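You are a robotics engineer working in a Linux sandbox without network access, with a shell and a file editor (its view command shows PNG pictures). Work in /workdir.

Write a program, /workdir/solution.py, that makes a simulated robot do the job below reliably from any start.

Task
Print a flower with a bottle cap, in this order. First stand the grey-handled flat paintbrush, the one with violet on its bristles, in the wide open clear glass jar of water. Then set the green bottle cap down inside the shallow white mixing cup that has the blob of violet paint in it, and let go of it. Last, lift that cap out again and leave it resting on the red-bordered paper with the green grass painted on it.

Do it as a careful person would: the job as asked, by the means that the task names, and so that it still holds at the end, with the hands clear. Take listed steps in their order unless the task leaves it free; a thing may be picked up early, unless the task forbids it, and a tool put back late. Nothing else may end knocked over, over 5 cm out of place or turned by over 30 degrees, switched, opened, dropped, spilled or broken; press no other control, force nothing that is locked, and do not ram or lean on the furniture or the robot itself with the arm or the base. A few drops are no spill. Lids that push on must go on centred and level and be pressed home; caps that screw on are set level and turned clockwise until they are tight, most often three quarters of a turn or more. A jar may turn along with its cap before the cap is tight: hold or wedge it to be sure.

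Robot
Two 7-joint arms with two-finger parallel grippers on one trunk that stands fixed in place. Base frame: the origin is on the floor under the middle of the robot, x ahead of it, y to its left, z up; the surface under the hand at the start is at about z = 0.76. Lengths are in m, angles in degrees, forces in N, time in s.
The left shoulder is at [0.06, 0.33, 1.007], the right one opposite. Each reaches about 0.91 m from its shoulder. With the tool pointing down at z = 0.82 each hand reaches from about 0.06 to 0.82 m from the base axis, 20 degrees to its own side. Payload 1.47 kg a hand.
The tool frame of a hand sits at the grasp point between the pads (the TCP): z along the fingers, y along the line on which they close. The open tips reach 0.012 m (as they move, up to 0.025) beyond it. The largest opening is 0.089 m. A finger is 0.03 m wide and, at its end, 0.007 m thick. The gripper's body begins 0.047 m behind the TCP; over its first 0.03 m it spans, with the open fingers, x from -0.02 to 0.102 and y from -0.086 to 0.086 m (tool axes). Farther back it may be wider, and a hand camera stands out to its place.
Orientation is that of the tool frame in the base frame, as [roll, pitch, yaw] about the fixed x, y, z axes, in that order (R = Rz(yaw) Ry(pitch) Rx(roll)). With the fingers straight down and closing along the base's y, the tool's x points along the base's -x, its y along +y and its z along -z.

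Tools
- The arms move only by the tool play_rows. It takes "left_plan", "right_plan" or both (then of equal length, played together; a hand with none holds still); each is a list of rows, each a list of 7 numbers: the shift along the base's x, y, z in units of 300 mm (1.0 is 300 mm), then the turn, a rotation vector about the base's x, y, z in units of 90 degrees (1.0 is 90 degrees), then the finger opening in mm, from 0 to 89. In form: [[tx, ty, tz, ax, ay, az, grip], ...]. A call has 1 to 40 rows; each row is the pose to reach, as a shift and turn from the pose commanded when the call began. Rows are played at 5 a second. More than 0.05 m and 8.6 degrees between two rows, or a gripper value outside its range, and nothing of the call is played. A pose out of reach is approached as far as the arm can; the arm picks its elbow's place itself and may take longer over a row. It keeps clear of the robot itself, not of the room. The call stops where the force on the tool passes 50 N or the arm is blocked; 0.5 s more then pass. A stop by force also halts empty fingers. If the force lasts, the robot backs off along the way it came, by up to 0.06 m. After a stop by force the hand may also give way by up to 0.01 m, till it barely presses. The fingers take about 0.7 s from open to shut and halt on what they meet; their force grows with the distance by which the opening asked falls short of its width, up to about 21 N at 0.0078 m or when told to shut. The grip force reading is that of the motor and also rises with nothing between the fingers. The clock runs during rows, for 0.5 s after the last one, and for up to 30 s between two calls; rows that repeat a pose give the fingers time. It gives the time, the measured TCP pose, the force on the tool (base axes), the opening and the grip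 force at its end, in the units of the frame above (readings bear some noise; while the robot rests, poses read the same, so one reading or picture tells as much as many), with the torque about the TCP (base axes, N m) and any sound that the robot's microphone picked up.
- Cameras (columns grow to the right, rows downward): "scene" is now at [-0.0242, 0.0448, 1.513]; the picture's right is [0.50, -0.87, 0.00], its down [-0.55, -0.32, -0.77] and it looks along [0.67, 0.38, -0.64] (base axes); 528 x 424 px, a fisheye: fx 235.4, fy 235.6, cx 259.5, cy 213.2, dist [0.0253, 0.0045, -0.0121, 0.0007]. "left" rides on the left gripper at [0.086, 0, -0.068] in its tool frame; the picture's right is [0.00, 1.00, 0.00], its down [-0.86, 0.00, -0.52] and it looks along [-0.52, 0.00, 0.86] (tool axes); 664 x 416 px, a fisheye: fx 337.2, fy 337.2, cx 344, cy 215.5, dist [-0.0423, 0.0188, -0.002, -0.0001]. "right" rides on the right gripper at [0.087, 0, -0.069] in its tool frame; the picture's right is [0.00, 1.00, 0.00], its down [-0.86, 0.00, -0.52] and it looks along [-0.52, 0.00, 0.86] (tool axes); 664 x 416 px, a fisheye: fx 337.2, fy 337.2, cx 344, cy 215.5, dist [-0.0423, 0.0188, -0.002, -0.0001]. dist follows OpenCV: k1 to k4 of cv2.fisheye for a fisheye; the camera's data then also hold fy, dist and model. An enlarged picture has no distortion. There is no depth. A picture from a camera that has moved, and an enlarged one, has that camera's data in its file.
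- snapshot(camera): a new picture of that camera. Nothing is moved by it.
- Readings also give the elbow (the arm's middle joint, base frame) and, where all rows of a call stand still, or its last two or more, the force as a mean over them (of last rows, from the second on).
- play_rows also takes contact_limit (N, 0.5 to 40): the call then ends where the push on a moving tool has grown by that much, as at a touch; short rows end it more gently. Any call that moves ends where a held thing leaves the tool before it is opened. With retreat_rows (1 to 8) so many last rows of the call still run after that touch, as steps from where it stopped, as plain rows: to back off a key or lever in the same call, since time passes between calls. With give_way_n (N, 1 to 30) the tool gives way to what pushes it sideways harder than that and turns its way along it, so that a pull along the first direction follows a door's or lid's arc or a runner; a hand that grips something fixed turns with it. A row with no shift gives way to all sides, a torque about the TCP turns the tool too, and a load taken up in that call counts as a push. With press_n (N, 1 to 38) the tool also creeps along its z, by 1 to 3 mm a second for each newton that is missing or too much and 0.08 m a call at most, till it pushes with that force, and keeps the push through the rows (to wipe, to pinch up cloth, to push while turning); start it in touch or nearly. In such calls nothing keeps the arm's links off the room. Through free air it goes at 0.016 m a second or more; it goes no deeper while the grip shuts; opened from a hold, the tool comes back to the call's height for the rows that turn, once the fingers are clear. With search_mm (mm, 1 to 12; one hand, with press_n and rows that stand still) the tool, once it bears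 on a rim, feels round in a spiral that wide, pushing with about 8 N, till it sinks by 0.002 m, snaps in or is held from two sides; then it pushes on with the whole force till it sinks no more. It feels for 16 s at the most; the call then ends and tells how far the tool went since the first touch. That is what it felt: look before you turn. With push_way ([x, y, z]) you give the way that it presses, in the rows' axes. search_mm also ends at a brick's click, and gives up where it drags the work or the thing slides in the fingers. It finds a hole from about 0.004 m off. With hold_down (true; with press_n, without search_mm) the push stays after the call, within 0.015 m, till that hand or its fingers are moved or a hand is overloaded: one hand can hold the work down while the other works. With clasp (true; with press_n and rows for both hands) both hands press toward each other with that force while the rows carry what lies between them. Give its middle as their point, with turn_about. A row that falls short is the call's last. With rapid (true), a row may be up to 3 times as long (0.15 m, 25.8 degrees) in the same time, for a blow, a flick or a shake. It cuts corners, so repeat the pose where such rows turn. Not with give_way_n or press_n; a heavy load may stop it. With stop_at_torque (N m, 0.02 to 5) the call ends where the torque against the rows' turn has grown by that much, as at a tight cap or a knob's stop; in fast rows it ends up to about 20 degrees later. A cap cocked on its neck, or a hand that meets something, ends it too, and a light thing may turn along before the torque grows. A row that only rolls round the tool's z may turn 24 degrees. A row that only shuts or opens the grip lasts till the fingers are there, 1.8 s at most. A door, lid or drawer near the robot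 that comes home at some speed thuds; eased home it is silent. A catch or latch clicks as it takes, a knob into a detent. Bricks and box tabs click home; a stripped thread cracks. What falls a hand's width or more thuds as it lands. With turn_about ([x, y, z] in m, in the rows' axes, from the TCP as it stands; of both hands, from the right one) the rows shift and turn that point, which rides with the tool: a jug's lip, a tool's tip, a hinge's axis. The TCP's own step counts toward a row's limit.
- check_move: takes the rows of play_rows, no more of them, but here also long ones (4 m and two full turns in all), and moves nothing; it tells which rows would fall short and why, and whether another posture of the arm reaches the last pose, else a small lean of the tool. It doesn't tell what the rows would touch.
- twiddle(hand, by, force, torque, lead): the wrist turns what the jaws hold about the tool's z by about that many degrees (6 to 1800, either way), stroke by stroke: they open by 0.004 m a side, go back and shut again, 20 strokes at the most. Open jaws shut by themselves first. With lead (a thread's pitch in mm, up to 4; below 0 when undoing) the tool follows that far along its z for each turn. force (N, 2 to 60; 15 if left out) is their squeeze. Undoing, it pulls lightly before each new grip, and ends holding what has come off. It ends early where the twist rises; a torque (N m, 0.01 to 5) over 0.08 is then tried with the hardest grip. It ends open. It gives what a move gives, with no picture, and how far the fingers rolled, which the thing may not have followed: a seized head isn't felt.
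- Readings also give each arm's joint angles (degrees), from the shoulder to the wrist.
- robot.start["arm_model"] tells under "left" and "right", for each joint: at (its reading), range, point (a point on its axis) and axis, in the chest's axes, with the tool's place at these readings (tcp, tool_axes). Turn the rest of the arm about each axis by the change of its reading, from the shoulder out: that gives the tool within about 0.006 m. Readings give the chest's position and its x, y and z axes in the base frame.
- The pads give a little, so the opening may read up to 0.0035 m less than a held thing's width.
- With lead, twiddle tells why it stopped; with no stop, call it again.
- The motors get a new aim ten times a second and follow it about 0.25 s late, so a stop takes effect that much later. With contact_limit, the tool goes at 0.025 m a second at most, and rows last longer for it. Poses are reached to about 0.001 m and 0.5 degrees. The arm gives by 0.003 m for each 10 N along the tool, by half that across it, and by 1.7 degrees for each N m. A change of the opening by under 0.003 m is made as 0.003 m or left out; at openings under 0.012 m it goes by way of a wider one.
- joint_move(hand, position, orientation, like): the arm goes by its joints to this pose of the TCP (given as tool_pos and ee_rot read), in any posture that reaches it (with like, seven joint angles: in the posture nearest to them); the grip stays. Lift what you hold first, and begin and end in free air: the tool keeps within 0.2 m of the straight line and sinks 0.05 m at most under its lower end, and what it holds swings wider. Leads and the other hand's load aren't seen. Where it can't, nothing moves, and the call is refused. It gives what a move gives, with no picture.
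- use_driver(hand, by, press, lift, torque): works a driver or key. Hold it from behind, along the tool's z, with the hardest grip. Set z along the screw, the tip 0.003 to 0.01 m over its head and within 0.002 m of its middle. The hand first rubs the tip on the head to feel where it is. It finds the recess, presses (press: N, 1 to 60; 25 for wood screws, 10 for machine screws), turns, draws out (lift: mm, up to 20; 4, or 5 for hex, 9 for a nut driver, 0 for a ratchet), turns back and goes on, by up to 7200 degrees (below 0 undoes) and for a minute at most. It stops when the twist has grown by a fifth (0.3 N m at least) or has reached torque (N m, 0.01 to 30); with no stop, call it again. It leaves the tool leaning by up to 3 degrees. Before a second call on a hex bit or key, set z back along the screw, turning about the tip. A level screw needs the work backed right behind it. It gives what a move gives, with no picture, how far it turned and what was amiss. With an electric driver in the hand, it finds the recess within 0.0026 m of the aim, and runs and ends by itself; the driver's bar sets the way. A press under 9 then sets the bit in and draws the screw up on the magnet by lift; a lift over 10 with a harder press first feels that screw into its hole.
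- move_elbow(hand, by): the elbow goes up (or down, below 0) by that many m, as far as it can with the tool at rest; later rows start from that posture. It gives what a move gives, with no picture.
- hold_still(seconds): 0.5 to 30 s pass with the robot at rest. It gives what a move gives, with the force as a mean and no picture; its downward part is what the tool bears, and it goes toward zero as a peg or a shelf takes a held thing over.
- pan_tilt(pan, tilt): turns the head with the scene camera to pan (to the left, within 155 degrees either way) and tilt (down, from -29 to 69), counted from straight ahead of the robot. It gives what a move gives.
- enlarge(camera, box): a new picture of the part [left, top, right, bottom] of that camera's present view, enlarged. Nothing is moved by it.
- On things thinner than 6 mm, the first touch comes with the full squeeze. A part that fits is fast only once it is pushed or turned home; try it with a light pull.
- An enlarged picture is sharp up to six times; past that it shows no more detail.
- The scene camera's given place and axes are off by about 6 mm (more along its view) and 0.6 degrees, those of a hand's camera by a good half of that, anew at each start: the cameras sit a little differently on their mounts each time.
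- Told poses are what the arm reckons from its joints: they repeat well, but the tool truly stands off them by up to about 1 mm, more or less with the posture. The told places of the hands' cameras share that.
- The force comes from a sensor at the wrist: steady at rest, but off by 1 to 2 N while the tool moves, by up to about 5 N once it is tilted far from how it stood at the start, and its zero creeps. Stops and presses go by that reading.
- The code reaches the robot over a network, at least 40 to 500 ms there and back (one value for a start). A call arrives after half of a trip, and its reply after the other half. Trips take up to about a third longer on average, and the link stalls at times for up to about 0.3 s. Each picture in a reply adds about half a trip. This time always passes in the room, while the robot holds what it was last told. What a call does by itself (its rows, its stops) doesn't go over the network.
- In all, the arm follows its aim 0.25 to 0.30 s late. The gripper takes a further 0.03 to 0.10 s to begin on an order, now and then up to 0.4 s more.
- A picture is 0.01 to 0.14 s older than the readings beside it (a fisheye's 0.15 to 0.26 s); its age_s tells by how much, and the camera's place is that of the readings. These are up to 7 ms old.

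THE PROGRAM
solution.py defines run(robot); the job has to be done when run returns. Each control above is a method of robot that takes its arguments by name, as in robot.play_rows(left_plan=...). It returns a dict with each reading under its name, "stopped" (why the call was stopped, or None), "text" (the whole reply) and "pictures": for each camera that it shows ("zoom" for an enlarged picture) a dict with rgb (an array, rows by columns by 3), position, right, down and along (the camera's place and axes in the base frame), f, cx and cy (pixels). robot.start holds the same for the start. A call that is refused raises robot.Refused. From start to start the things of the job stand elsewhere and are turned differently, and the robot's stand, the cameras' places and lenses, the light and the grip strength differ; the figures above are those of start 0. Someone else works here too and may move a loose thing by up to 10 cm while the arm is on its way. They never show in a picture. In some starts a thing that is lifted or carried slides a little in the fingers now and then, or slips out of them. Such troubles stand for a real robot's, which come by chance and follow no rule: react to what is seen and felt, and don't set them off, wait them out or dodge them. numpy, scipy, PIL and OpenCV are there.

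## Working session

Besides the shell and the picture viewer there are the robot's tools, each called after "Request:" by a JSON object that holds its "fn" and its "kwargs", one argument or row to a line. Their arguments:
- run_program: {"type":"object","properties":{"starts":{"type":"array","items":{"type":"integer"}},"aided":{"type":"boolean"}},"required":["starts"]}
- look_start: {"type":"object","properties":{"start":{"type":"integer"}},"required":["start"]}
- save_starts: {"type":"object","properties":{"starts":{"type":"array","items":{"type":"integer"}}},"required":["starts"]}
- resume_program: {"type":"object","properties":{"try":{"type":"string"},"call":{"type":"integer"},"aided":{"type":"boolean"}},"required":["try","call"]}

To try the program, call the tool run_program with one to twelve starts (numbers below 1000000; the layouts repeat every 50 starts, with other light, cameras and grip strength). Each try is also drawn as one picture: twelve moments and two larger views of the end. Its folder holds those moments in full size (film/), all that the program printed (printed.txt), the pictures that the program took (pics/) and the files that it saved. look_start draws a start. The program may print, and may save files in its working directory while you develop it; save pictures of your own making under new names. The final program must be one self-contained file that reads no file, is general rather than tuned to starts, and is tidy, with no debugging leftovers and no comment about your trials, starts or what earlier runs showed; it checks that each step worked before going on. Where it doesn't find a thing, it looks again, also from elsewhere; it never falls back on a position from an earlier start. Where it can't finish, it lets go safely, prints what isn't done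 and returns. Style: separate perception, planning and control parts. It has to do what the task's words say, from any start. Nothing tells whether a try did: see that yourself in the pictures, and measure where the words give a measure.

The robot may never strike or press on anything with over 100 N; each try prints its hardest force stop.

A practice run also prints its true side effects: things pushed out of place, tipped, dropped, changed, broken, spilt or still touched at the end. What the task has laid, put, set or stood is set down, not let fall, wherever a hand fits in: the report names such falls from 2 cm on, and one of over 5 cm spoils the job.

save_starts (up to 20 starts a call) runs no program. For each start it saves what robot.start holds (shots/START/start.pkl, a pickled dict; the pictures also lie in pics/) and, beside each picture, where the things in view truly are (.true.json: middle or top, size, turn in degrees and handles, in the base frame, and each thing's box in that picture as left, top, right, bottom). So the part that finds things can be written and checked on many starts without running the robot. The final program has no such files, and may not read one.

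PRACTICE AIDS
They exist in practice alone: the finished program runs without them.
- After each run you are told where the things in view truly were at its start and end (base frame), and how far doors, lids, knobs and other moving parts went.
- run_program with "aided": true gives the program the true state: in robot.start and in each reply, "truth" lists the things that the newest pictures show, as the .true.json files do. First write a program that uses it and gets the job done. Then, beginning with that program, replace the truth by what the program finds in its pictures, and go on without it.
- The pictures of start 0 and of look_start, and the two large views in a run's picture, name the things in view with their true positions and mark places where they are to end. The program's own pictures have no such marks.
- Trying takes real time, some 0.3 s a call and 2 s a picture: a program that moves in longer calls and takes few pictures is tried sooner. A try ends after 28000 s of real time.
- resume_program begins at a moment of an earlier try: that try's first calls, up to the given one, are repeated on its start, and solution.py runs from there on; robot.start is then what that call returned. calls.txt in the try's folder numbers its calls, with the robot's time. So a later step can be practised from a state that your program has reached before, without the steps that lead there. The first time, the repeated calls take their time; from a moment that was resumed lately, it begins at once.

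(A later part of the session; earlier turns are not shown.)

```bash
            if place[1] > clear_y and place[2] > TABLE + 0.29]


def brush_grasp_options(brush):
    """Grips near the butt, leaning toward the bristles so that the wrist can later stand the brush up."""
    point = brush.butt + BRUSH_GRIP * brush.way
    pitch = np.degrees(np.arcsin(-brush.way[2]))
    options = []
    for slant in (45, 35, 25):
        tool = frame(bearing(brush.way) - 180, -np.clip(slant - pitch, -10, 55))
        lowest = -FINGER_TIP * tool[2, 2] + FINGER_HALF * abs(tool[2, 0])
        place = point - 0.008 * tool[:, 2]
        place -= tool[:, 2] * max(0, TABLE - 0.003 + lowest - place[2]) / -tool[2, 2]
        options.append((place, tool, (45 - slant) / 6))
    return options


def jar_entry(jar, way):
    """Where a brush that comes in along a direction meets the jar's floor, clear of mouth and wall."""
    return jar + (way / -way[2]) * (JAR_TOP - JAR_FLOOR) - at_height(way, 0) / -way[2] * 0.036


def insertion_options(jar, azimuth, held):
    """Hand poses with the held brush about upright and its tip just inside the jar's mouth."""
    options = []
    for turn, lean in grid([-22, -14, -30], np.arange(20, 82, 4)):
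        tool = frame(azimuth + turn, lean)
        way = tool @ held.way
        tilt = np.degrees(np.arccos(-way[2]))
        if tilt < 25:
            place = jar_entry(jar, way) - 0.07 * way - tool @ (held.butt + BRUSH_LENGTH * held.way)
            options.append((place, tool, (tilt / 12) ** 2))
    return options


def upright_options(place, azimuth, jar, things=(), across=None):
    """Poses with the fingers straight down over a place, turned to keep clear of the jar and of other things."""
    options = []
    for turn in np.arange(-90, 91, 10):
        tool = frame(azimuth + 180 + turn)
        penalty = (turn / 60) ** 2
        outline = place + np.array([[0.1, 0, 0], [0, 0.06, 0], [0, -0.06, 0]]) @ tool.T
        penalty += 20 * ramp(apart(outline, jar), 0.12, 0.05).max()
        if len(things):
            x, y = np.abs((things - place) @ tool[:, :2]).T
            penalty += 0.1 * (ramp(x, 0.028, 0.018) * ramp(y, 0.06, 0.03)).sum()
        if across is not None:
            penalty += (abs(across @ tool[:, 1]) / 0.0012) ** 2
        options.append((place, tool, penalty))
    return options


def paper_margin(paper, places):
    """How far inside the paper's border places lie."""
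    axes = level(paper.heading + np.array([0.0, 90.0]))
    return (PAPER_HALF - np.abs((places - paper.middle) @ axes.T)).min(-1)


def paper_room(paper, places, pots, vessels):
    """How well places on the paper suit the cap and the fingers round it; 1 is ample."""
    room = np.minimum(paper_margin(paper, places) / 0.04, (apart(places[:, None], vessels).min(1) - CUP_RIM) / 0.06)
    return np.minimum(room, apart(places[:, None], pots).min(1) / 0.06) if len(pots) else room


def paper_spot(paper, pots, vessels):
    places = paper.middle + turned(grid(*[np.linspace(-1, 1, 41)] * 2) * PAPER_HALF, paper.heading)
    return places[np.argmax(paper_room(paper, places, pots, vessels))]


# ---------------------------------------------------------------- control

class Setback(Exception):
    """Something went otherwise than planned; the step can be tried afresh."""


def expect(condition, trouble):
    if not condition:
        raise Setback(trouble)


class Hand:
    """One arm with its gripper and camera."""
    WIDE = 89.0
    CRUISE = TABLE + 0.22

    def __init__(self, robot, side):
        self.robot, self.side = robot, side
        self.readings = robot.start
        self.model = ArmModel(robot.start, side)
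        self.grip = self.WIDE
        self.load = None
        self.first_pose = self.pose()
        self.first_picture = Picture(robot.start["pictures"][side])
        self.gains = white_gains(self.first_picture)
        self.shift = camera_shift(self.first_picture, *self.first_pose, self.reading("opening"))

    def reading(self, name):
        return self.readings[f"{self.side}_{name}"]

    def pose(self):
        return np.array(self.reading("tool_pos")), Rot.from_euler("xyz", self.reading("ee_rot"), degrees=True).as_matrix()

    def look(self):
        return self._picture(self.robot.snapshot(camera=self.side)["pictures"][self.side])

    def zoom(self, target, radius):
        (tcp, tool), (first_tcp, first_tool) = self.pose(), self.first_pose
        target = first_tcp + first_tool @ tool.T @ (target - tcp)
        pixel, size = self.first_picture.project(target), radius * self.first_picture.scale(target)
        limit = np.array(self.first_picture.rgb.shape[1::-1])
        box = [*np.clip(pixel - size, 0, limit - 40), *np.clip(pixel + size, 40, limit)]
        return self._picture(self.robot.enlarge(camera=self.side, box=[int(v) for v in box])["pictures"]["zoom"])

    def _picture(self, data):
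        return Picture(data, self.pose()[1] @ self.shift, self.gains)

    def choose(self, options):
        choice = self.model.easiest(options, np.array(self.reading("joint angles"))) if options else None
        expect(choice, f"the {self.side} hand can't reach the place")
        return choice

    def _play(self, place, tool, step, **limits):
        tcp, now = self.pose()
        shift = place - tcp
        turn = np.zeros(3) if tool is None else Rot.from_matrix(tool @ now.T).as_rotvec(degrees=True)
        count = int(np.clip(np.ceil(max(np.linalg.norm(shift) / step, np.linalg.norm(turn) / 7.5)), 1, 39))
        rows = [[*map(float, shift * k / count / 0.3), *map(float, turn * k / count / 90), self.grip]
                for k in [*range(1, count + 1), count]]
        self.readings = self.robot.play_rows(**{f"{self.side}_plan": rows}, **limits)
        self._check_load()
        return self.readings["stopped"]

    def _check_load(self):
        if self.load and not self.load.low < self.reading("opening") < self.load.high:
            name, self.load = self.load.name, None
            raise Setback(f"the {name} is not in the fingers")

    def move(self, place, tool=None, step=0.025):
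        """A straight move through free air."""
        self._play(place, tool, step)
        expect(np.linalg.norm(self.pose()[0] - place) < 0.01, f"the {self.side} hand fell short of its aim")

    def feel(self, place, force=3.0):
        """A slow straight move that ends at a touch; tells whether there was one."""
        return bool(self._play(place, None, 0.004, contact_limit=force))

    def rise(self, height=CRUISE):
        tcp = self.pose()[0]
        if tcp[2] < height - 0.01:
            self._play(at_height(tcp, height), None, 0.02)

    def travel(self, place, tool, posture):
        """A move by the joints, high over the table, that ends with a straight way down."""
        self.rise()
        above = at_height(place, max(place[2], self.CRUISE))
        try:
            self.readings = self.robot.joint_move(
                hand=self.side, position=above.tolist(), like=posture.tolist(),
                orientation=Rot.from_matrix(tool).as_euler("xyz", degrees=True).tolist())
            self._check_load()
        except self.robot.Refused:
            self.move(above, tool)
        if np.linalg.norm(self.pose()[0] - place) > 0.002:
            self.move(place, tool)

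    def fingers(self, opening):
        """Sets the opening, in mm, and waits for it."""
        self.grip, self.load = float(opening), None
        self.readings = self.robot.play_rows(**{f"{self.side}_plan": [[0.0] * 6 + [self.grip]] * 3})

    def take(self, name, low, high):
        """Shuts the fingers on a thing whose width lies between two values."""
        self.fingers(0)
        self.load = Load(name, low, high, *self.pose())
        self._check_load()

    def park(self):
        out = np.sign(self.model.points[0, 1])
        place = np.array([0.36, 0.42 * out, TABLE + 0.32])
        self.travel(*self.choose([(place, frame(heading), 0) for heading in range(0, 360, 30)]))

    def put_back(self):
        """Sets down what the hand holds where it was taken from."""
        if self.load:
            place, tool = self.load.place, self.load.tool
            self.travel(*self.choose([(place + 0.08 * UP, tool, 0)]))
            self.feel(place - 0.035 * UP)
            self.fingers(1000 * self.reading("opening") + 6)


Load = namedtuple("Load", "name low high place tool")


class Job:
    """The three steps. Each one looks before it acts, checks its outcome and raises Setback if that is amiss."""
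    HOVER = TABLE + 0.11
    CAP_GRIP = FINGER_TIP + 0.0035  # height of the TCP over the surface on which the gripped cap stands

    def __init__(self, robot):
        self.left, self.right = Hand(robot, "left"), Hand(robot, "right")
        self.places = {"jar": (0.78, -0.22), "brush": (0.55, -0.05), "cup": (0.55, 0.0), "cap": (0.5, 0.3)}
        self.held_brush = None
        self.watch = None

    def search(self, hand, name, find):
        """Looks over the table, spot by spot and then again from other sides, until find gives a result."""
        if not hand.load and hand.grip < hand.WIDE:
            hand.rise()
            hand.fingers(hand.WIDE)
        for turn, spot in itertools.product((0, -50), search_spots(self.places[name])):
            azimuth = hand.model.azimuth(spot) + turn
            try:
                view = hand.choose(view_options(spot, azimuth + np.array([0, -20, 20]), [20, 32], [0.42, 0.5]))
            except Setback:
                continue
            hand.travel(*view)
            found = find(spot)
            if found is not None:
                return found
        raise Setback(f"the {name} is nowhere to be seen")

    # ---- the brush

    def stand_brush(self):
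        if not self.right.load:
            self.left.park()
            self.locate_jar()
            self.take_brush()
        self.hover_over_jar()
        self.lower_brush()
        self.right.park()
        expect(handle_in_jar(self.watch_jar(), self.watch, self.places["jar"]), "the brush is not seen in the jar")

    def locate_jar(self):
        hand = self.right

        def confirmed(spot):
            jar = find_jar(hand.zoom(spot, 0.23), spot, 0.25, least=0.4)
            if jar is None:
                return None
            azimuth = hand.model.azimuth(jar)
            hand.travel(*hand.choose(view_options(jar, azimuth + np.array([0, -20, 20]), [22, 32, 42], [0.3, 0.36])))
            return find_jar(hand.zoom(jar, 0.14), jar, 0.13)

        self.places["jar"] = self.search(hand, "jar", confirmed)

    def post_watcher(self, clear_y):
        """Puts the left camera where it sees the jar from the side, and brings it into line with the right one."""
        jar = self.places["jar"]
        self.left.travel(*self.left.choose(watch_options(jar, self.right.model.azimuth(jar), max(clear_y, jar[1] + 0.2))))
        self.watch = self.left.zoom(jar + 0.02 * UP, 0.19)
        seen = find_jar(self.watch, jar, 0.02, least=0.3)
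        expect(seen is not None, "the jar is not where it was")
        ray = unit(seen - self.watch.position)
        self.watch_shift = (jar - seen) - ((jar - seen) @ ray) * ray

    def watch_jar(self):
        picture = self.left.zoom(self.places["jar"] + 0.02 * UP, 0.15)
        picture.position += self.watch_shift
        return picture

    def take_brush(self):
        hand = self.right
        butt, paint = self.search(hand, "brush", lambda spot: sight_brush(hand.zoom(spot, 0.22)))
        brush = Brush(butt, unit(paint - butt))
        for _ in range(3):
            self.places["brush"] = brush.butt + brush.way * BRUSH_LENGTH / 2
            place, tool, posture = hand.choose(brush_grasp_options(brush))
            hand.travel(place + 0.17 * UP + 0.07 * tool[:, 1] - 0.03 * at_height(brush.way, 0), tool, posture)
            if _ == 0:
                self.post_watcher(brush.butt[1] + 0.24)
            aside = hand.look()
            hand.move(place + 0.10 * UP, tool)
            before, brush = brush, locate_brush(aside, hand.look(), self.places["brush"][2])
            expect(brush, "the brush is not where it was")
            if apart(brush.butt, before.butt) < 0.03 and brush.way @ before.way > 0.9:
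                break
        place, tool, _ = hand.choose(brush_grasp_options(brush))
        hand.grip = 30.0
        hand.move(place + 0.035 * UP, tool)
        if hand.feel(place):
            expect(hand.pose()[0][2] < place[2] + 0.008, "a finger met something beside the brush")
            hand.move(hand.pose()[0] + 0.002 * UP)
        hand.take("brush", 0.003, 0.011)
        tcp, tool = hand.pose()
        flat = np.array([1, 0, 1])
        self.held_brush = Brush(tool.T @ (brush.butt - tcp) * flat, unit(tool.T @ brush.way * flat))
        hand.move(tcp + 0.05 * UP, step=0.012)

    def brush_in_hand(self):
        """The tip of the held brush and the way it points."""
        tcp, tool = self.right.pose()
        return tcp + tool @ (self.held_brush.butt + BRUSH_LENGTH * self.held_brush.way), tool @ self.held_brush.way

    def check_brush_and_jar(self):
        """Looks how the brush sits in the fingers and where the jar stands, and notes both."""
        picture = self.watch_jar()
        (tcp, tool), (tip, way) = self.right.pose(), self.brush_in_hand()
        paint = find_bristles(picture, self.watch, tip - 0.009 * way, tool[:, 1])
        expect(paint is not None, "the bristles are not seen")
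        paint = tool.T @ (paint - tcp)
        way = unit(paint - self.held_brush.butt - BRUSH_GRIP * self.held_brush.way)
        self.held_brush = Brush(paint - (BRUSH_LENGTH - 0.009) * way, way)
        jar = find_jar(picture, self.places["jar"], 0.008, least=0.3)
        if jar is None:
            jar = find_jar(picture, self.places["jar"], 0.14, least=0.4)
        expect(jar is not None, "the jar is not seen")
        self.places["jar"] = jar

    def hover_over_jar(self):
        """Brings the tip to just over the jar's mouth, pointing into it."""
        hand = self.right
        for _ in range(4):
            jar = self.places["jar"]
            place, tool, posture = hand.choose(insertion_options(jar, hand.model.azimuth(jar), self.held_brush))
            hand.travel(place - 0.09 * tool @ self.held_brush.way, tool, posture)
            self.check_brush_and_jar()
            if apart(jar, self.places["jar"]) > 0.015:
                continue
            tip, way = self.brush_in_hand()
            hand.move(hand.pose()[0] + jar_entry(self.places["jar"], way) - 0.16 * way - tip)
            tip, way = self.brush_in_hand()
            hand.feel(hand.pose()[0] + 0.055 * way)
            self.check_brush_and_jar()
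            tip, way = self.brush_in_hand()
            if np.linalg.norm(np.cross(jar_entry(self.places["jar"], way) - tip, way)) < 0.008:
                return
        raise Setback("the tip does not come to rest over the jar")

    def lower_brush(self):
        hand, jar = self.right, self.places["jar"]
        tip, way = self.brush_in_hand()
        touched = hand.feel(hand.pose()[0] + jar_entry(jar, way) + 0.02 * way - tip)
        tip, way = self.brush_in_hand()
        expect(touched and tip[2] < JAR_FLOOR + 0.02, "the tip did not meet the jar's floor")
        hand.fingers(25)
        tcp, tool = hand.pose()
        hand.move(tcp - 0.06 * tool[:, 2] + 0.04 * UP, step=0.015)

    # ---- the cap

    def dip_cap(self):
        hand = self.left
        if not hand.load:
            self.places["cup"] = self.search(hand, "cup", lambda spot: find_cup(hand.zoom(spot, 0.22), spot))
            self.take_cap()
        cup = self.hover_over("cup", find_cup)
        hand.move(at_height(cup, CUP_TOP + self.CAP_GRIP + 0.012))
        touched = hand.feel(at_height(cup, CUP_FLOOR + self.CAP_GRIP - 0.008), 2.5)
        expect(touched and hand.pose()[0][2] < CUP_FLOOR + self.CAP_GRIP + 0.012, "the cap did not meet the cup's floor")
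        expect(find_cup(hand.look(), cup, 0.008, paint=0) is not None, "the cup is not round the cap")
        self.let_go_of_cap(33)
        picture = hand.look()
        cap, cup = find_cap(picture, cup, 0.1), find_cup(picture, cup, 0.1, paint=0)
        expect(cap is not None and cup is not None and apart(cap, cup) < 0.02, "the cap is not seen in the cup")

    def print_cap(self):
        hand = self.left
        if not hand.load:
            self.take_cap(at_hand=True)
        hand.rise(self.HOVER)
        tcp = hand.pose()[0]
        spot, paper = None, find_paper(hand.look(), tcp)
        if paper is None:
            self.places["paper"] = tcp
            paper = self.search(hand, "paper", lambda spot: find_paper(hand.zoom(spot, 0.22), spot))
        vessels = np.array([self.places["cup"], self.places["jar"]])
        spot = paper.middle
        for _ in range(5):
            self.go_over(spot)
            picture = hand.look()
            paper = find_paper(picture, spot)
            expect(paper, "the paper is not where it was")
            pots = paint_pots(picture, spot)
            best = paper_spot(paper, pots, vessels)
            here, there = paper_room(paper, np.array([spot, best]), pots, vessels)
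            if here > 0.8 * there > 0.4:
                break
            spot = best
        else:
            raise Setback("there is no clear place on the paper")
        hand.move(at_height(spot, TABLE + self.CAP_GRIP + 0.025))
        touched = hand.feel(at_height(spot, TABLE + self.CAP_GRIP - 0.008), 2.5)
        expect(touched and hand.pose()[0][2] < TABLE + self.CAP_GRIP + 0.012, "the cap did not meet the paper")
        self.let_go_of_cap(42)
        hand.rise(self.HOVER + 0.04)
        picture = hand.look()
        cap, paper = find_cap(picture, spot, 0.1), find_paper(picture, spot)
        expect(cap is not None and paper and paper_margin(paper, cap) > CAP_RADIUS, "the cap is not seen on the paper")

    def go_over(self, place, **turning):
        """Brings the left hand over a place with its fingers straight down."""
        hand = self.left
        tcp, tool = hand.pose()
        options = upright_options(at_height(place, self.HOVER), hand.model.azimuth(place), self.places["jar"], **turning)
        choice = hand.choose(options)
        if tcp[2] < self.HOVER + 0.05 and tool[2, 2] < -0.95:
            hand.rise(self.HOVER)
            hand.move(*choice[:2])
        else:
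            hand.travel(*choice)

    def hover_over(self, name, find):
        """Brings the left hand over a thing and follows it until it is seen to stay under the hand."""
        hand = self.left
        for _ in range(5):
            aim = self.places[name]
            self.go_over(aim)
            seen = find(hand.look(), aim, 0.15)
            if seen is None:
                seen = self.search(hand, name, lambda spot: find(hand.look(), spot))
            self.places[name] = seen
            if apart(seen, aim) < 0.008 and hand.pose()[0][2] < self.HOVER + 0.01:
                return seen
        raise Setback(f"the {name} does not stay in place")

    def take_cap(self, at_hand=False):
        hand = self.left
        if not at_hand:
            self.places["cap"] = self.search(hand, "cap", lambda spot: find_cap(hand.look(), spot))
        hand.rise(self.HOVER)
        hand.grip = hand.WIDE
        cap = self.hover_over("cap", find_cap)
        picture = hand.look()
        cup = find_cup(picture, cap, 0.025, paint=0)
        if cup is None:
            self.go_over(cap, things=clutter(picture, cap))
            place, floor, opening = cap, TABLE, 42
        else:
            offset = at_height(cap - cup, 0)
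            self.go_over(cap, across=offset if apart(cap, cup) > 0.003 else None)
            along = hand.pose()[1][:, 0]
            place, floor, opening = cap - np.clip(offset @ along, -0.009, 0.009) * along, CUP_FLOOR, 33
        seen = find_cap(hand.look(), cap, 0.15)
        expect(seen is not None and apart(seen, cap) < 0.006, "the cap is not where it was")
        place = at_height(place + seen - cap, floor + self.CAP_GRIP)
        hand.grip = float(opening)
        hand.move(place + 0.045 * UP)
        hand.feel(place)
        expect(hand.pose()[0][2] < place[2] + 0.004, "a finger met something beside the cap")
        hand.take("cap", 0.023, 0.031)
        hand.move(hand.pose()[0] + 0.04 * UP, step=0.01)

    def let_go_of_cap(self, opening):
        hand = self.left
        self.places["cap"] = hand.pose()[0]
        hand.fingers(opening)
        hand.move(at_height(self.places["cap"], self.HOVER), step=0.012)

    # ---- the whole

    def attempt(self, step, tries=5):
        for _ in range(tries):
            try:
                step()
                return True
            except Setback as setback:
                print(f"Setback: {setback}.")
        return False

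    def finish(self):
        for hand in (self.right, self.left):
            self.attempt(hand.put_back, 2)
            self.attempt(hand.park, 2)


def run(robot):
    job = Job(robot)
    steps = [("stand the brush in the water jar", job.stand_brush),
             ("set the cap down in the mixing cup", job.dip_cap),
             ("leave the cap on the grass paper", job.print_cap)]
    while steps and job.attempt(steps[0][1]):
        print("Done:", steps.pop(0)[0])
    job.finish()
    for name, _ in steps:
        print("Not done:", name)
EOF
cat > dev/wrap.py <<'EOF'

# ======== development logging ========
import time as _time, traceback as _tb
_LOG=open('log.txt','w'); _N=[0]
def _say(*a): print(*a,file=_LOG,flush=True)
def _f(x):
    if isinstance(x,np.ndarray): return np.round(x,4).tolist() if x.size<8 else f'arr{x.shape}'
    if isinstance(x,tuple): return [_f(y) for y in x]
    return x
def _logged(name):
    fn=globals()[name]
    def w(*a,**k):
        t=_time.process_time(); r=fn(*a,**k); _say('      >',name,_f(r),f'{_time.process_time()-t:.1f}s'); return r
    globals()[name]=w
for _n in 'find_jar find_cup find_cap find_paper sight_brush locate_brush find_bristles handle_in_jar paper_spot'.split(): _logged(_n)
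class _Proxy:
    def __init__(s,r): s.r=r; s.start=r.start; s.Refused=r.Refused; s.T={}
    def __getattr__(s,n):
        def call(**k):
            _N[0]+=1
            try: rep=getattr(s.r,n)(**k)
            except s.Refused as e: _say(_N[0],n,'REFUSED',str(e)[:200]); raise
            if n in('snapshot','enlarge'): _say(_N[0],n,k['camera'])
            else:
                h=k.get('hand') or ('left' if 'left_plan' in k else 'right')
                _say(_N[0],round(rep['t'],1),n[:5],h[0],rep[h+'_tool_pos'],np.round(rep[h+'_ee_rot']).astype(int).tolist(),'q',np.round(rep[h+'_joint angles']).astype(int).tolist(),'F',rep[h+'_contact_force'],'o',rep[h+'_opening'],(rep['stopped'] or '')[:110],[l for l in rep['text'].split('\n') if 'sound' in l or 'heard' in l] or '')
            for t in rep.get('truth',[]):
                key=t['name']
                if key in('water jar','wide flat paintbrush','mixing cup','grass painting') or (key=='bottle cap' and t['centre'][0]<0.78):
                    if s.T.get(key)!=t['centre']: _say('      *',key,t['centre'],t.get('yaw'),t.get('tilt'))
                    s.T[key]=t['centre']
            return rep
        return call
_run=run; _Setback=Setback
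class Setback(Exception):
    def __init__(s,m): super().__init__(m); _say('   !!',m)
def run(robot):
    try: _run(_Proxy(robot))
    except Exception: _say(_tb.format_exc()); raise
EOF
cat > dev/build.sh <<'EOF'
#!/bin/bash
cd /workdir; if [ "$1" = final ]; then cp dev/core.py solution.py; else cat dev/core.py dev/wrap.py > solution.py; fi; python3 -m py_compile solution.py && echo built $1
EOF
chmod +x dev/build.sh; dev/build.sh; grep -n "" runs/010_start1/calls.txt | sed -n 1,8p; ls runs/010_start1/pics | head -8
```

```text
built
1:1 2.2 s joint_move
2:2 2.4 s snapshot
3:3 2.6 s enlarge
4:4 6.1 s joint_move
5:5 6.2 s snapshot
6:6 6.4 s enlarge
7:7 8.9 s joint_move
8:8 9.1 s enlarge
000_left.json
000_left.png
000_right.json
000_right.png
000_scene.json
000_scene.png
002_right.json
002_right.png
```

Request:
{"fn": "run_program", "kwargs": {
  "starts": [50,72]
}}

```text
start 50: the program ran to its end; ended at 136 s after 76 calls; force stops 0; side effects: none; picture: runs/011_start50/film.png
truly, at the start (base frame, m): wide flat paintbrush middle [0.563, -0.021, 0.794], turned 66.0 degrees; water jar middle [0.804, -0.168, 0.804], turned 31.0 degrees; bottle cap middle [0.449, 0.388, 0.766], turned -7.0 degrees; mixing cup middle [0.583, 0.013, 0.775], turned -90.0 degrees; grass painting middle [0.611, 0.1, 0.76], its own corners [[0.537, 0.203, 0.76], [0.54, -0.008, 0.76], [0.688, -0.004, 0.76], [0.687, 0.205, 0.76]], 100% lying open; violet paint jar middle [0.605, 0.083, 0.779], turned -98.0 degrees; paint jar lid middle [0.64, 0.315, 0.765], turned -70.0 degrees; paint jar lid middle [0.715, 0.285, 0.794], turned -80.0 degrees; spare mixing cup middle [0.61, -0.205, 0.775], turned -50.0 degrees; white paint jar middle [0.715, 0.285, 0.779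], turned -80.0 degrees
truly, at the end (base frame, m): wide flat paintbrush middle [0.787, -0.159, 0.845], turned -20.0 degrees; water jar middle [0.804, -0.168, 0.804], turned 31.0 degrees; bottle cap middle [0.637, 0.154, 0.767], turned -31.0 degrees; mixing cup middle [0.583, 0.012, 0.775], turned -90.0 degrees; grass painting middle [0.611, 0.099, 0.76], its own corners [[0.538, 0.203, 0.76], [0.541, -0.008, 0.76], [0.688, -0.005, 0.76], [0.687, 0.205, 0.76]], 100% lying open; sponge middle [0.58, -0.46, 0.776]; blank drawing sheet middle [0.595, 0.485, 0.76], its own corners [[0.514, 0.585, 0.76], [0.529, 0.375, 0.76], [0.676, 0.385, 0.76], [0.661, 0.595, 0.76]], 100% lying open; fine liner brush middle [0.621, -0.34, 0.77], turned 0.0 degrees; round paintbrush middle [0.622, -0.3, 0.771], turned 0.0 degrees; paint jar lid middle [0.64, 0.315, 0.765], turned -70.0 degrees
truly, parts that move: spare paint drawer slides from 0 (shut) to 320 (open) mm: 0 at the start, 0 to 0 on the way, 0 at the end
Done: stand the brush in the water jar
Done: set the cap down in the mixing cup
Done: leave the cap on the grass paper

start 72: the program ran to its end; ended at 118 s after 77 calls; force stops 0; side effects: none; picture: runs/011_start72/film.png
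truly, at the start (base frame, m): wide flat paintbrush middle [0.513, -0.121, 0.794], turned 66.0 degrees; water jar middle [0.938, -0.252, 0.804], turned 171.0 degrees; bottle cap middle [0.71, 0.353, 0.766], turned -36.0 degrees; mixing cup middle [0.533, -0.087, 0.775], turned -90.0 degrees; grass painting middle [0.561, -0.001, 0.76], its own corners [[0.487, 0.103, 0.76], [0.49, -0.108, 0.76], [0.638, -0.105, 0.76], [0.637, 0.105, 0.76]], 100% lying open; paint jar lid middle [0.59, 0.215, 0.765], turned -70.0 degrees
truly, at the end (base frame, m): water jar middle [0.938, -0.252, 0.804], turned 171.0 degrees; bottle cap middle [0.586, 0.06, 0.767], turned -45.0 degrees; mixing cup middle [0.533, -0.088, 0.775], turned -90.0 degrees; grass painting middle [0.561, 0.0, 0.76], its own corners [[0.488, 0.103, 0.76], [0.49, -0.108, 0.76], [0.638, -0.105, 0.76], [0.638, 0.105, 0.76]], 100% lying open; blank drawing sheet middle [0.545, 0.385, 0.76], its own corners [[0.464, 0.484, 0.76], [0.479, 0.275, 0.76], [0.626, 0.285, 0.76], [0.612, 0.495, 0.76]], 100% lying open; fine liner brush middle [0.57, -0.44, 0.77], turned 0.0 degrees; sponge middle [0.53, -0.56, 0.776]; round paintbrush middle [0.572, -0.4, 0.771], turned 0.0 degrees; spare mixing cup middle [0.56, -0.305, 0.775], turned -50.0 degrees; postcard-size canvas board middle [0.515, 0.625, 0.762], turned -95.0 degrees; brush rest middle [0.625, -0.42, 0.77], turned -90.0 degrees; paint jar lid middle [0.59, 0.215, 0.765], turned -70.0 degrees; pen cap middle [0.625, 0.593, 0.766], turned 5.0 degrees
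truly, parts that move: desk fan vanes turns from 0 (shut) to 180 (open) degrees: 0 at the start, 0 to 0 on the way, 0 at the end; desk fan speed dial turns from 0 (shut) to 120 (open) degrees: 0 at the start, 0 to 0 on the way, 0 at the end
Done: stand the brush in the water jar
Done: set the cap down in the mixing cup
Done: leave the cap on the grass paper
```

```bash
cd /workdir; cut -c1-190 runs/011_start50/log.txt
```

```text
1 2.8 joint l [0.3599, 0.4198, 1.0801] [-180, 0, -60] q [-4, -33, -9, 128, -5, 84, -72] F [0.0, 0.0, 0.0] o 0.0887  
2 5.9 joint r [0.6509, -0.2889, 1.0966] [160, -29, 77] q [4, 3, -8, 103, 30, 52, -89] F [0.4, -0.2, 0.0] o 0.0887  
3 enlarge right
      > find_jar [0.8041, -0.1679, 0.8475] 0.4s
4 8.2 joint r [0.7132, -0.2369, 1.0275] [158, -29, 82] q [-3, 17, 6, 97, 31, 42, -92] F [0.6, -0.5, -0.3] o 0.0887  
5 enlarge right
      > find_jar [0.8054, -0.168, 0.8475] 0.1s
6 11.7 joint r [0.4545, -0.162, 1.0967] [160, -29, 98] q [27, -29, -12, 133, 23, 53, -88] F [0.5, -0.3, 0.2] o 0.0887  
7 enlarge right
      > sight_brush [[0.5291, -0.1068, 0.78], [0.5985, 0.055, 0.78]] 0.1s
8 14.2 joint r [0.592, -0.1371, 0.9798] [-180, -45, 67] q [31, 6, -22, 120, 61, 46, -98] F [0.4, -0.3, 0.1] o 0.0887  
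9 15.5 play_ r [0.5918, -0.1386, 0.9557] [180, -45, 67] q [31, 8, -22, 121, 64, 44, -103] F [0.7, -0.3, -0.2] o 0.0887  
10 18.4 joint l [0.6077, 0.1645, 1.1461] [126, -12, 38] q [15, -10, -4, 120, 52, 32, 8] F [-0.2, -0.3, -0.2] o 0.0887  
11 enlarge left
      > find_jar [0.8089, -0.1715, 0.8475] 0.0s
12 snapshot right
13 21.8 play_ r [0.5394, -0.0823, 0.8856] [180, -45, 67] q [41, 9, -21, 130, 82, 34, -114] F [0.6, -0.5, 0.1] o 0.0887  
14 snapshot right
      > sight_brush [[0.5198, -0.106, 0.78], [0.593, 0.0573, 0.78]] 0.1s
      > sight_brush [[0.5219, -0.1101, 0.78], [0.5978, 0.0559, 0.78]] 0.1s
      > locate_brush [[0.5228, -0.1091, 0.7947], [0.4161, 0.9089, 0.0281]] 0.2s
15 24.0 play_ r [0.534, -0.0853, 0.8363] [180, -47, 66] q [39, 15, -19, 131, 96, 35, -129] F [0.8, -0.5, -0.1] o 0.0299  
16 27.0 play_ r [0.5339, -0.0851, 0.8017] [180, -47, 66] q [38, 21, -19, 130, 102, 37, -135] F [0.5, -0.6, 0.1] o 0.0299  
17 28.9 play_ r [0.5339, -0.0851, 0.8017] [180, -47, 66] q [38, 21, -19, 130, 102, 37, -135] F [0.3, -0.6, 0.0] o 0.0064  
18 31.0 play_ r [0.5335, -0.0856, 0.8512] [180, -47, 66] q [39, 13, -19, 131, 93, 34, -126] F [0.8, -0.7, -0.1] o 0.0064  
19 33.6 play_ r [0.5334, -0.0855, 0.98] [180, -47, 66] q [39, -4, -19, 131, 65, 34, -96] F [0.8, -0.7, -0.4] o 0.0064  
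20 37.4 joint r [0.8033, -0.1677, 1.0876] [180, 44, 162] q [20, 33, -3, 68, -32, 45, -129] F [0.6, 0.5, -0.2] o 0.0061  
21 enlarge left
      > find_bristles [0.8172, -0.1722, 0.9272] 0.1s
      > find_jar [0.8055, -0.1679, 0.8475] 0.0s
22 39.3 play_ r [0.7849, -0.1616, 1.0986] [180, 44, 162] q [21, 29, -4, 72, -32, 46, -127] F [0.6, 0.3, -0.1] o 0.0061  
23 43.4 play_ r [0.7874, -0.1615, 1.043] [180, 44, 162] q [21, 31, -5, 78, -36, 39, -122] F [0.5, 0.0, -0.3] o 0.0061  
24 enlarge left
      > find_bristles [0.8013, -0.166, 0.8831] 0.1s
      > find_jar [0.8056, -0.1685, 0.8475] 0.0s
25 51.0 play_ r [0.7948, -0.1646, 0.9337] [180, 44, 162] q [22, 38, -9, 84, -43, 27, -111] F [0.5, 0.2, 0.3] o 0.0061 stopped in row 31 (right hand): the force on the tool changed by as much
26 52.6 play_ r [0.7936, -0.1652, 0.9334] [180, 44, 162] q [23, 38, -9, 84, -43, 27, -111] F [0.7, -0.2, -0.2] o 0.0249  
27 55.2 play_ r [0.7539, -0.1514, 1.0166] [180, 44, 162] q [24, 26, -6, 90, -41, 35, -114] F [-0.1, 0.5, -0.1] o 0.0249  
28 57.6 joint r [0.3596, -0.4206, 1.0799] [180, 0, 60] q [-4, -33, -9, 128, -5, 85, -71] F [0.1, -0.1, 0.0] o 0.0249  
29 enlarge left
      > handle_in_jar True 0.1s
30 60.3 joint l [0.4124, 0.0926, 1.0864] [-180, -40, -34] q [32, -38, 2, 148, 2, 30, -1] F [-0.4, 0.2, 0.2] o 0.0887  
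31 enlarge left
      > find_cup [0.5844, 0.0076, 0.7905] 0.2s
32 62.9 joint l [0.3354, 0.3114, 1.0862] [180, -40, -4] q [7, -78, -2, 163, -4, 55, 3] F [0.1, 0.5, 0.3] o 0.0887  
33 snapshot left
      > find_cap [0.4533, 0.3868, 0.773] 0.0s
34 65.7 joint l [0.4535, 0.3871, 0.9802] [-180, 0, 8] q [-7, -14, -1, 130, 0, 65, 0] F [-0.2, -0.1, 0.2] o 0.0887  
35 67.8 play_ l [0.4528, 0.3868, 0.8699] [-180, 0, 8] q [-7, -6, -1, 140, 0, 45, 0] F [0.0, -0.1, 0.1] o 0.0887  
36 snapshot left
      > find_cap [0.4514, 0.3876, 0.773] 0.0s
37 snapshot left
      > find_cup None 0.0s
38 70.3 play_ l [0.4514, 0.3874, 0.8699] [180, 0, 8] q [-7, -6, -2, 141, 0, 44, 0] F [0.0, 0.0, 0.0] o 0.0887  
39 snapshot left
      > find_cap [0.4513, 0.3875, 0.773] 0.0s
40 72.3 play_ l [0.4513, 0.3873, 0.8334] [180, 0, 8] q [-7, -1, -2, 143, 1, 38, -1] F [0.1, -0.1, 0.2] o 0.042  
41 75.8 play_ l [0.452, 0.3873, 0.7883] [180, 0, 8] q [-7, 6, -2, 144, 1, 30, -1] F [0.1, -0.1, 0.1] o 0.042  
42 77.8 play_ l [0.4521, 0.3873, 0.7885] [180, 0, 8] q [-7, 6, -2, 144, 1, 30, -1] F [0.1, -0.1, 0.2] o 0.0275  
43 80.0 play_ l [0.4518, 0.3876, 0.8293] [180, 0, 8] q [-7, -1, -2, 143, 1, 37, -1] F [0.0, -0.2, -0.1] o 0.0275  
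44 81.7 play_ l [0.4514, 0.3878, 0.8697] [180, 0, 8] q [-7, -6, -2, 141, 0, 45, 0] F [-0.1, -0.1, -0.2] o 0.0275  
45 86.2 play_ l [0.5847, 0.0072, 0.8689] [-180, 0, -32] q [20, 34, 16, 87, -11, 60, 6] F [0.2, 0.0, 0.0] o 0.0275  
46 snapshot left
      > find_cup [0.5839, 0.011, 0.7905] 0.1s
47 88.3 play_ l [0.5835, 0.0119, 0.8318] [-180, 0, -32] q [19, 36, 15, 90, -11, 55, 6] F [-0.3, 0.2, 0.0] o 0.0275  
48 91.8 play_ l [0.5845, 0.0099, 0.7909] [-180, 0, -32] q [20, 40, 14, 91, -12, 50, 7] F [0.0, 0.0, 0.7] o 0.0275 stopped in row 13 (left hand): the force on the tool changed by as much as w
49 snapshot left
      > find_cup [0.5844, 0.0105, 0.7905] 0.0s
50 94.0 play_ l [0.5843, 0.0109, 0.7911] [180, 0, -32] q [20, 40, 14, 91, -12, 50, 7] F [0.1, -0.1, 0.2] o 0.0328  
51 96.5 play_ l [0.5844, 0.0094, 0.8701] [180, 0, -32] q [19, 34, 16, 87, -10, 60, 6] F [0.1, 0.0, 0.0] o 0.0328  
52 snapshot left
      > find_cap [0.5834, 0.0113, 0.773] 0.0s
      > find_cup [0.5847, 0.0105, 0.7905] 0.1s
53 99.0 play_ l [0.5843, 0.0105, 0.8698] [180, 0, -32] q [19, 34, 16, 88, -10, 60, 6] F [-0.1, -0.1, 0.0] o 0.0887  
54 snapshot left
      > find_cap [0.5832, 0.0109, 0.773] 0.0s
55 snapshot left
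      > find_cup [0.5844, 0.01, 0.7905] 0.0s
56 101.5 play_ l [0.583, 0.0103, 0.8697] [-180, 0, -31] q [19, 34, 16, 88, -10, 60, 6] F [0.1, 0.0, 0.0] o 0.0887  
57 snapshot left
      > find_cap [0.583, 0.0111, 0.773] 0.0s
58 103.5 play_ l [0.5849, 0.0106, 0.8356] [-180, 0, -31] q [20, 37, 15, 89, -11, 56, 6] F [0.0, -0.1, -0.1] o 0.0328  
59 107.0 play_ l [0.5842, 0.0105, 0.7907] [-180, 0, -31] q [20, 40, 14, 90, -12, 51, 7] F [-0.3, -0.2, 0.3] o 0.0328  
60 108.7 play_ l [0.5841, 0.0104, 0.7907] [-180, 0, -31] q [20, 40, 14, 90, -12, 51, 7] F [-0.2, -0.1, 0.2] o 0.0275  
61 110.8 play_ l [0.5842, 0.0103, 0.8305] [-180, 0, -31] q [20, 37, 15, 89, -11, 55, 7] F [0.1, -0.1, -0.1] o 0.0275  
62 112.3 play_ l [0.5844, 0.01, 0.8699] [-180, 0, -31] q [20, 34, 15, 87, -10, 60, 6] F [0.0, 0.0, -0.1] o 0.0275  
63 snapshot left
      > find_paper [[0.6144, 0.0975, 0.76], np.float64(90.0)] 0.3s
64 115.1 play_ l [0.614, 0.0975, 0.8702] [-180, 0, -23] q [13, 31, 12, 92, -8, 58, 5] F [0.0, -0.2, 0.0] o 0.0275  
65 snapshot left
      > find_paper [[0.6144, 0.0975, 0.76], np.float64(90.0)] 0.3s
      > paper_spot [0.6394, 0.1539, 0.76] 0.0s
66 117.6 play_ l [0.6392, 0.154, 0.8695] [180, 0, -17] q [9, 32, 10, 91, -6, 58, 4] F [0.0, -0.2, -0.1] o 0.0275  
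67 snapshot left
      > find_paper [[0.6144, 0.0989, 0.76], np.float64(92.0)] 0.3s
      > paper_spot [0.6375, 0.1561, 0.76] 0.0s
68 120.1 play_ l [0.6396, 0.1542, 0.8135] [180, 0, -17] q [9, 36, 9, 93, -7, 51, 4] F [0.2, 0.1, 0.0] o 0.0275  
69 123.0 play_ l [0.6399, 0.1533, 0.7862] [180, 0, -17] q [9, 39, 9, 94, -7, 48, 4] F [0.2, -0.2, 0.1] o 0.0275 stopped in row 10 (left hand): the force on the tool changed by as much as was
70 124.6 play_ l [0.6399, 0.1533, 0.7862] [180, 0, -17] q [9, 39, 9, 94, -7, 48, 4] F [0.2, -0.2, -0.1] o 0.0415  
71 127.1 play_ l [0.6394, 0.1532, 0.8701] [180, 0, -17] q [9, 32, 10, 90, -6, 58, 4] F [0.2, -0.2, 0.0] o 0.0415  
72 128.6 play_ l [0.6396, 0.1533, 0.9103] [180, 0, -17] q [9, 29, 10, 87, -5, 64, 3] F [-0.3, -0.3, -0.2] o 0.0415  
73 snapshot left
      > find_cap [0.6399, 0.1528, 0.773] 0.0s
      > find_paper [[0.6169, 0.0989, 0.76], np.float64(90.0)] 0.3s
74 131.0 joint r [0.3602, -0.4201, 1.0801] [180, 0, 30] q [-8, -32, -6, 128, -4, 85, -43] F [0.3, -0.1, -0.4] o 0.0249  
75 132.9 play_ l [0.6394, 0.153, 0.98] [180, 0, -17] q [9, 27, 10, 79, -5, 74, 3] F [-0.1, 0.1, 0.0] o 0.0415  
76 135.4 joint l [0.3593, 0.4204, 1.0803] [180, 0, 30] q [-12, -32, -4, 128, -2, 85, 16] F [0.1, -0.1, -0.2] o 0.0415  
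```

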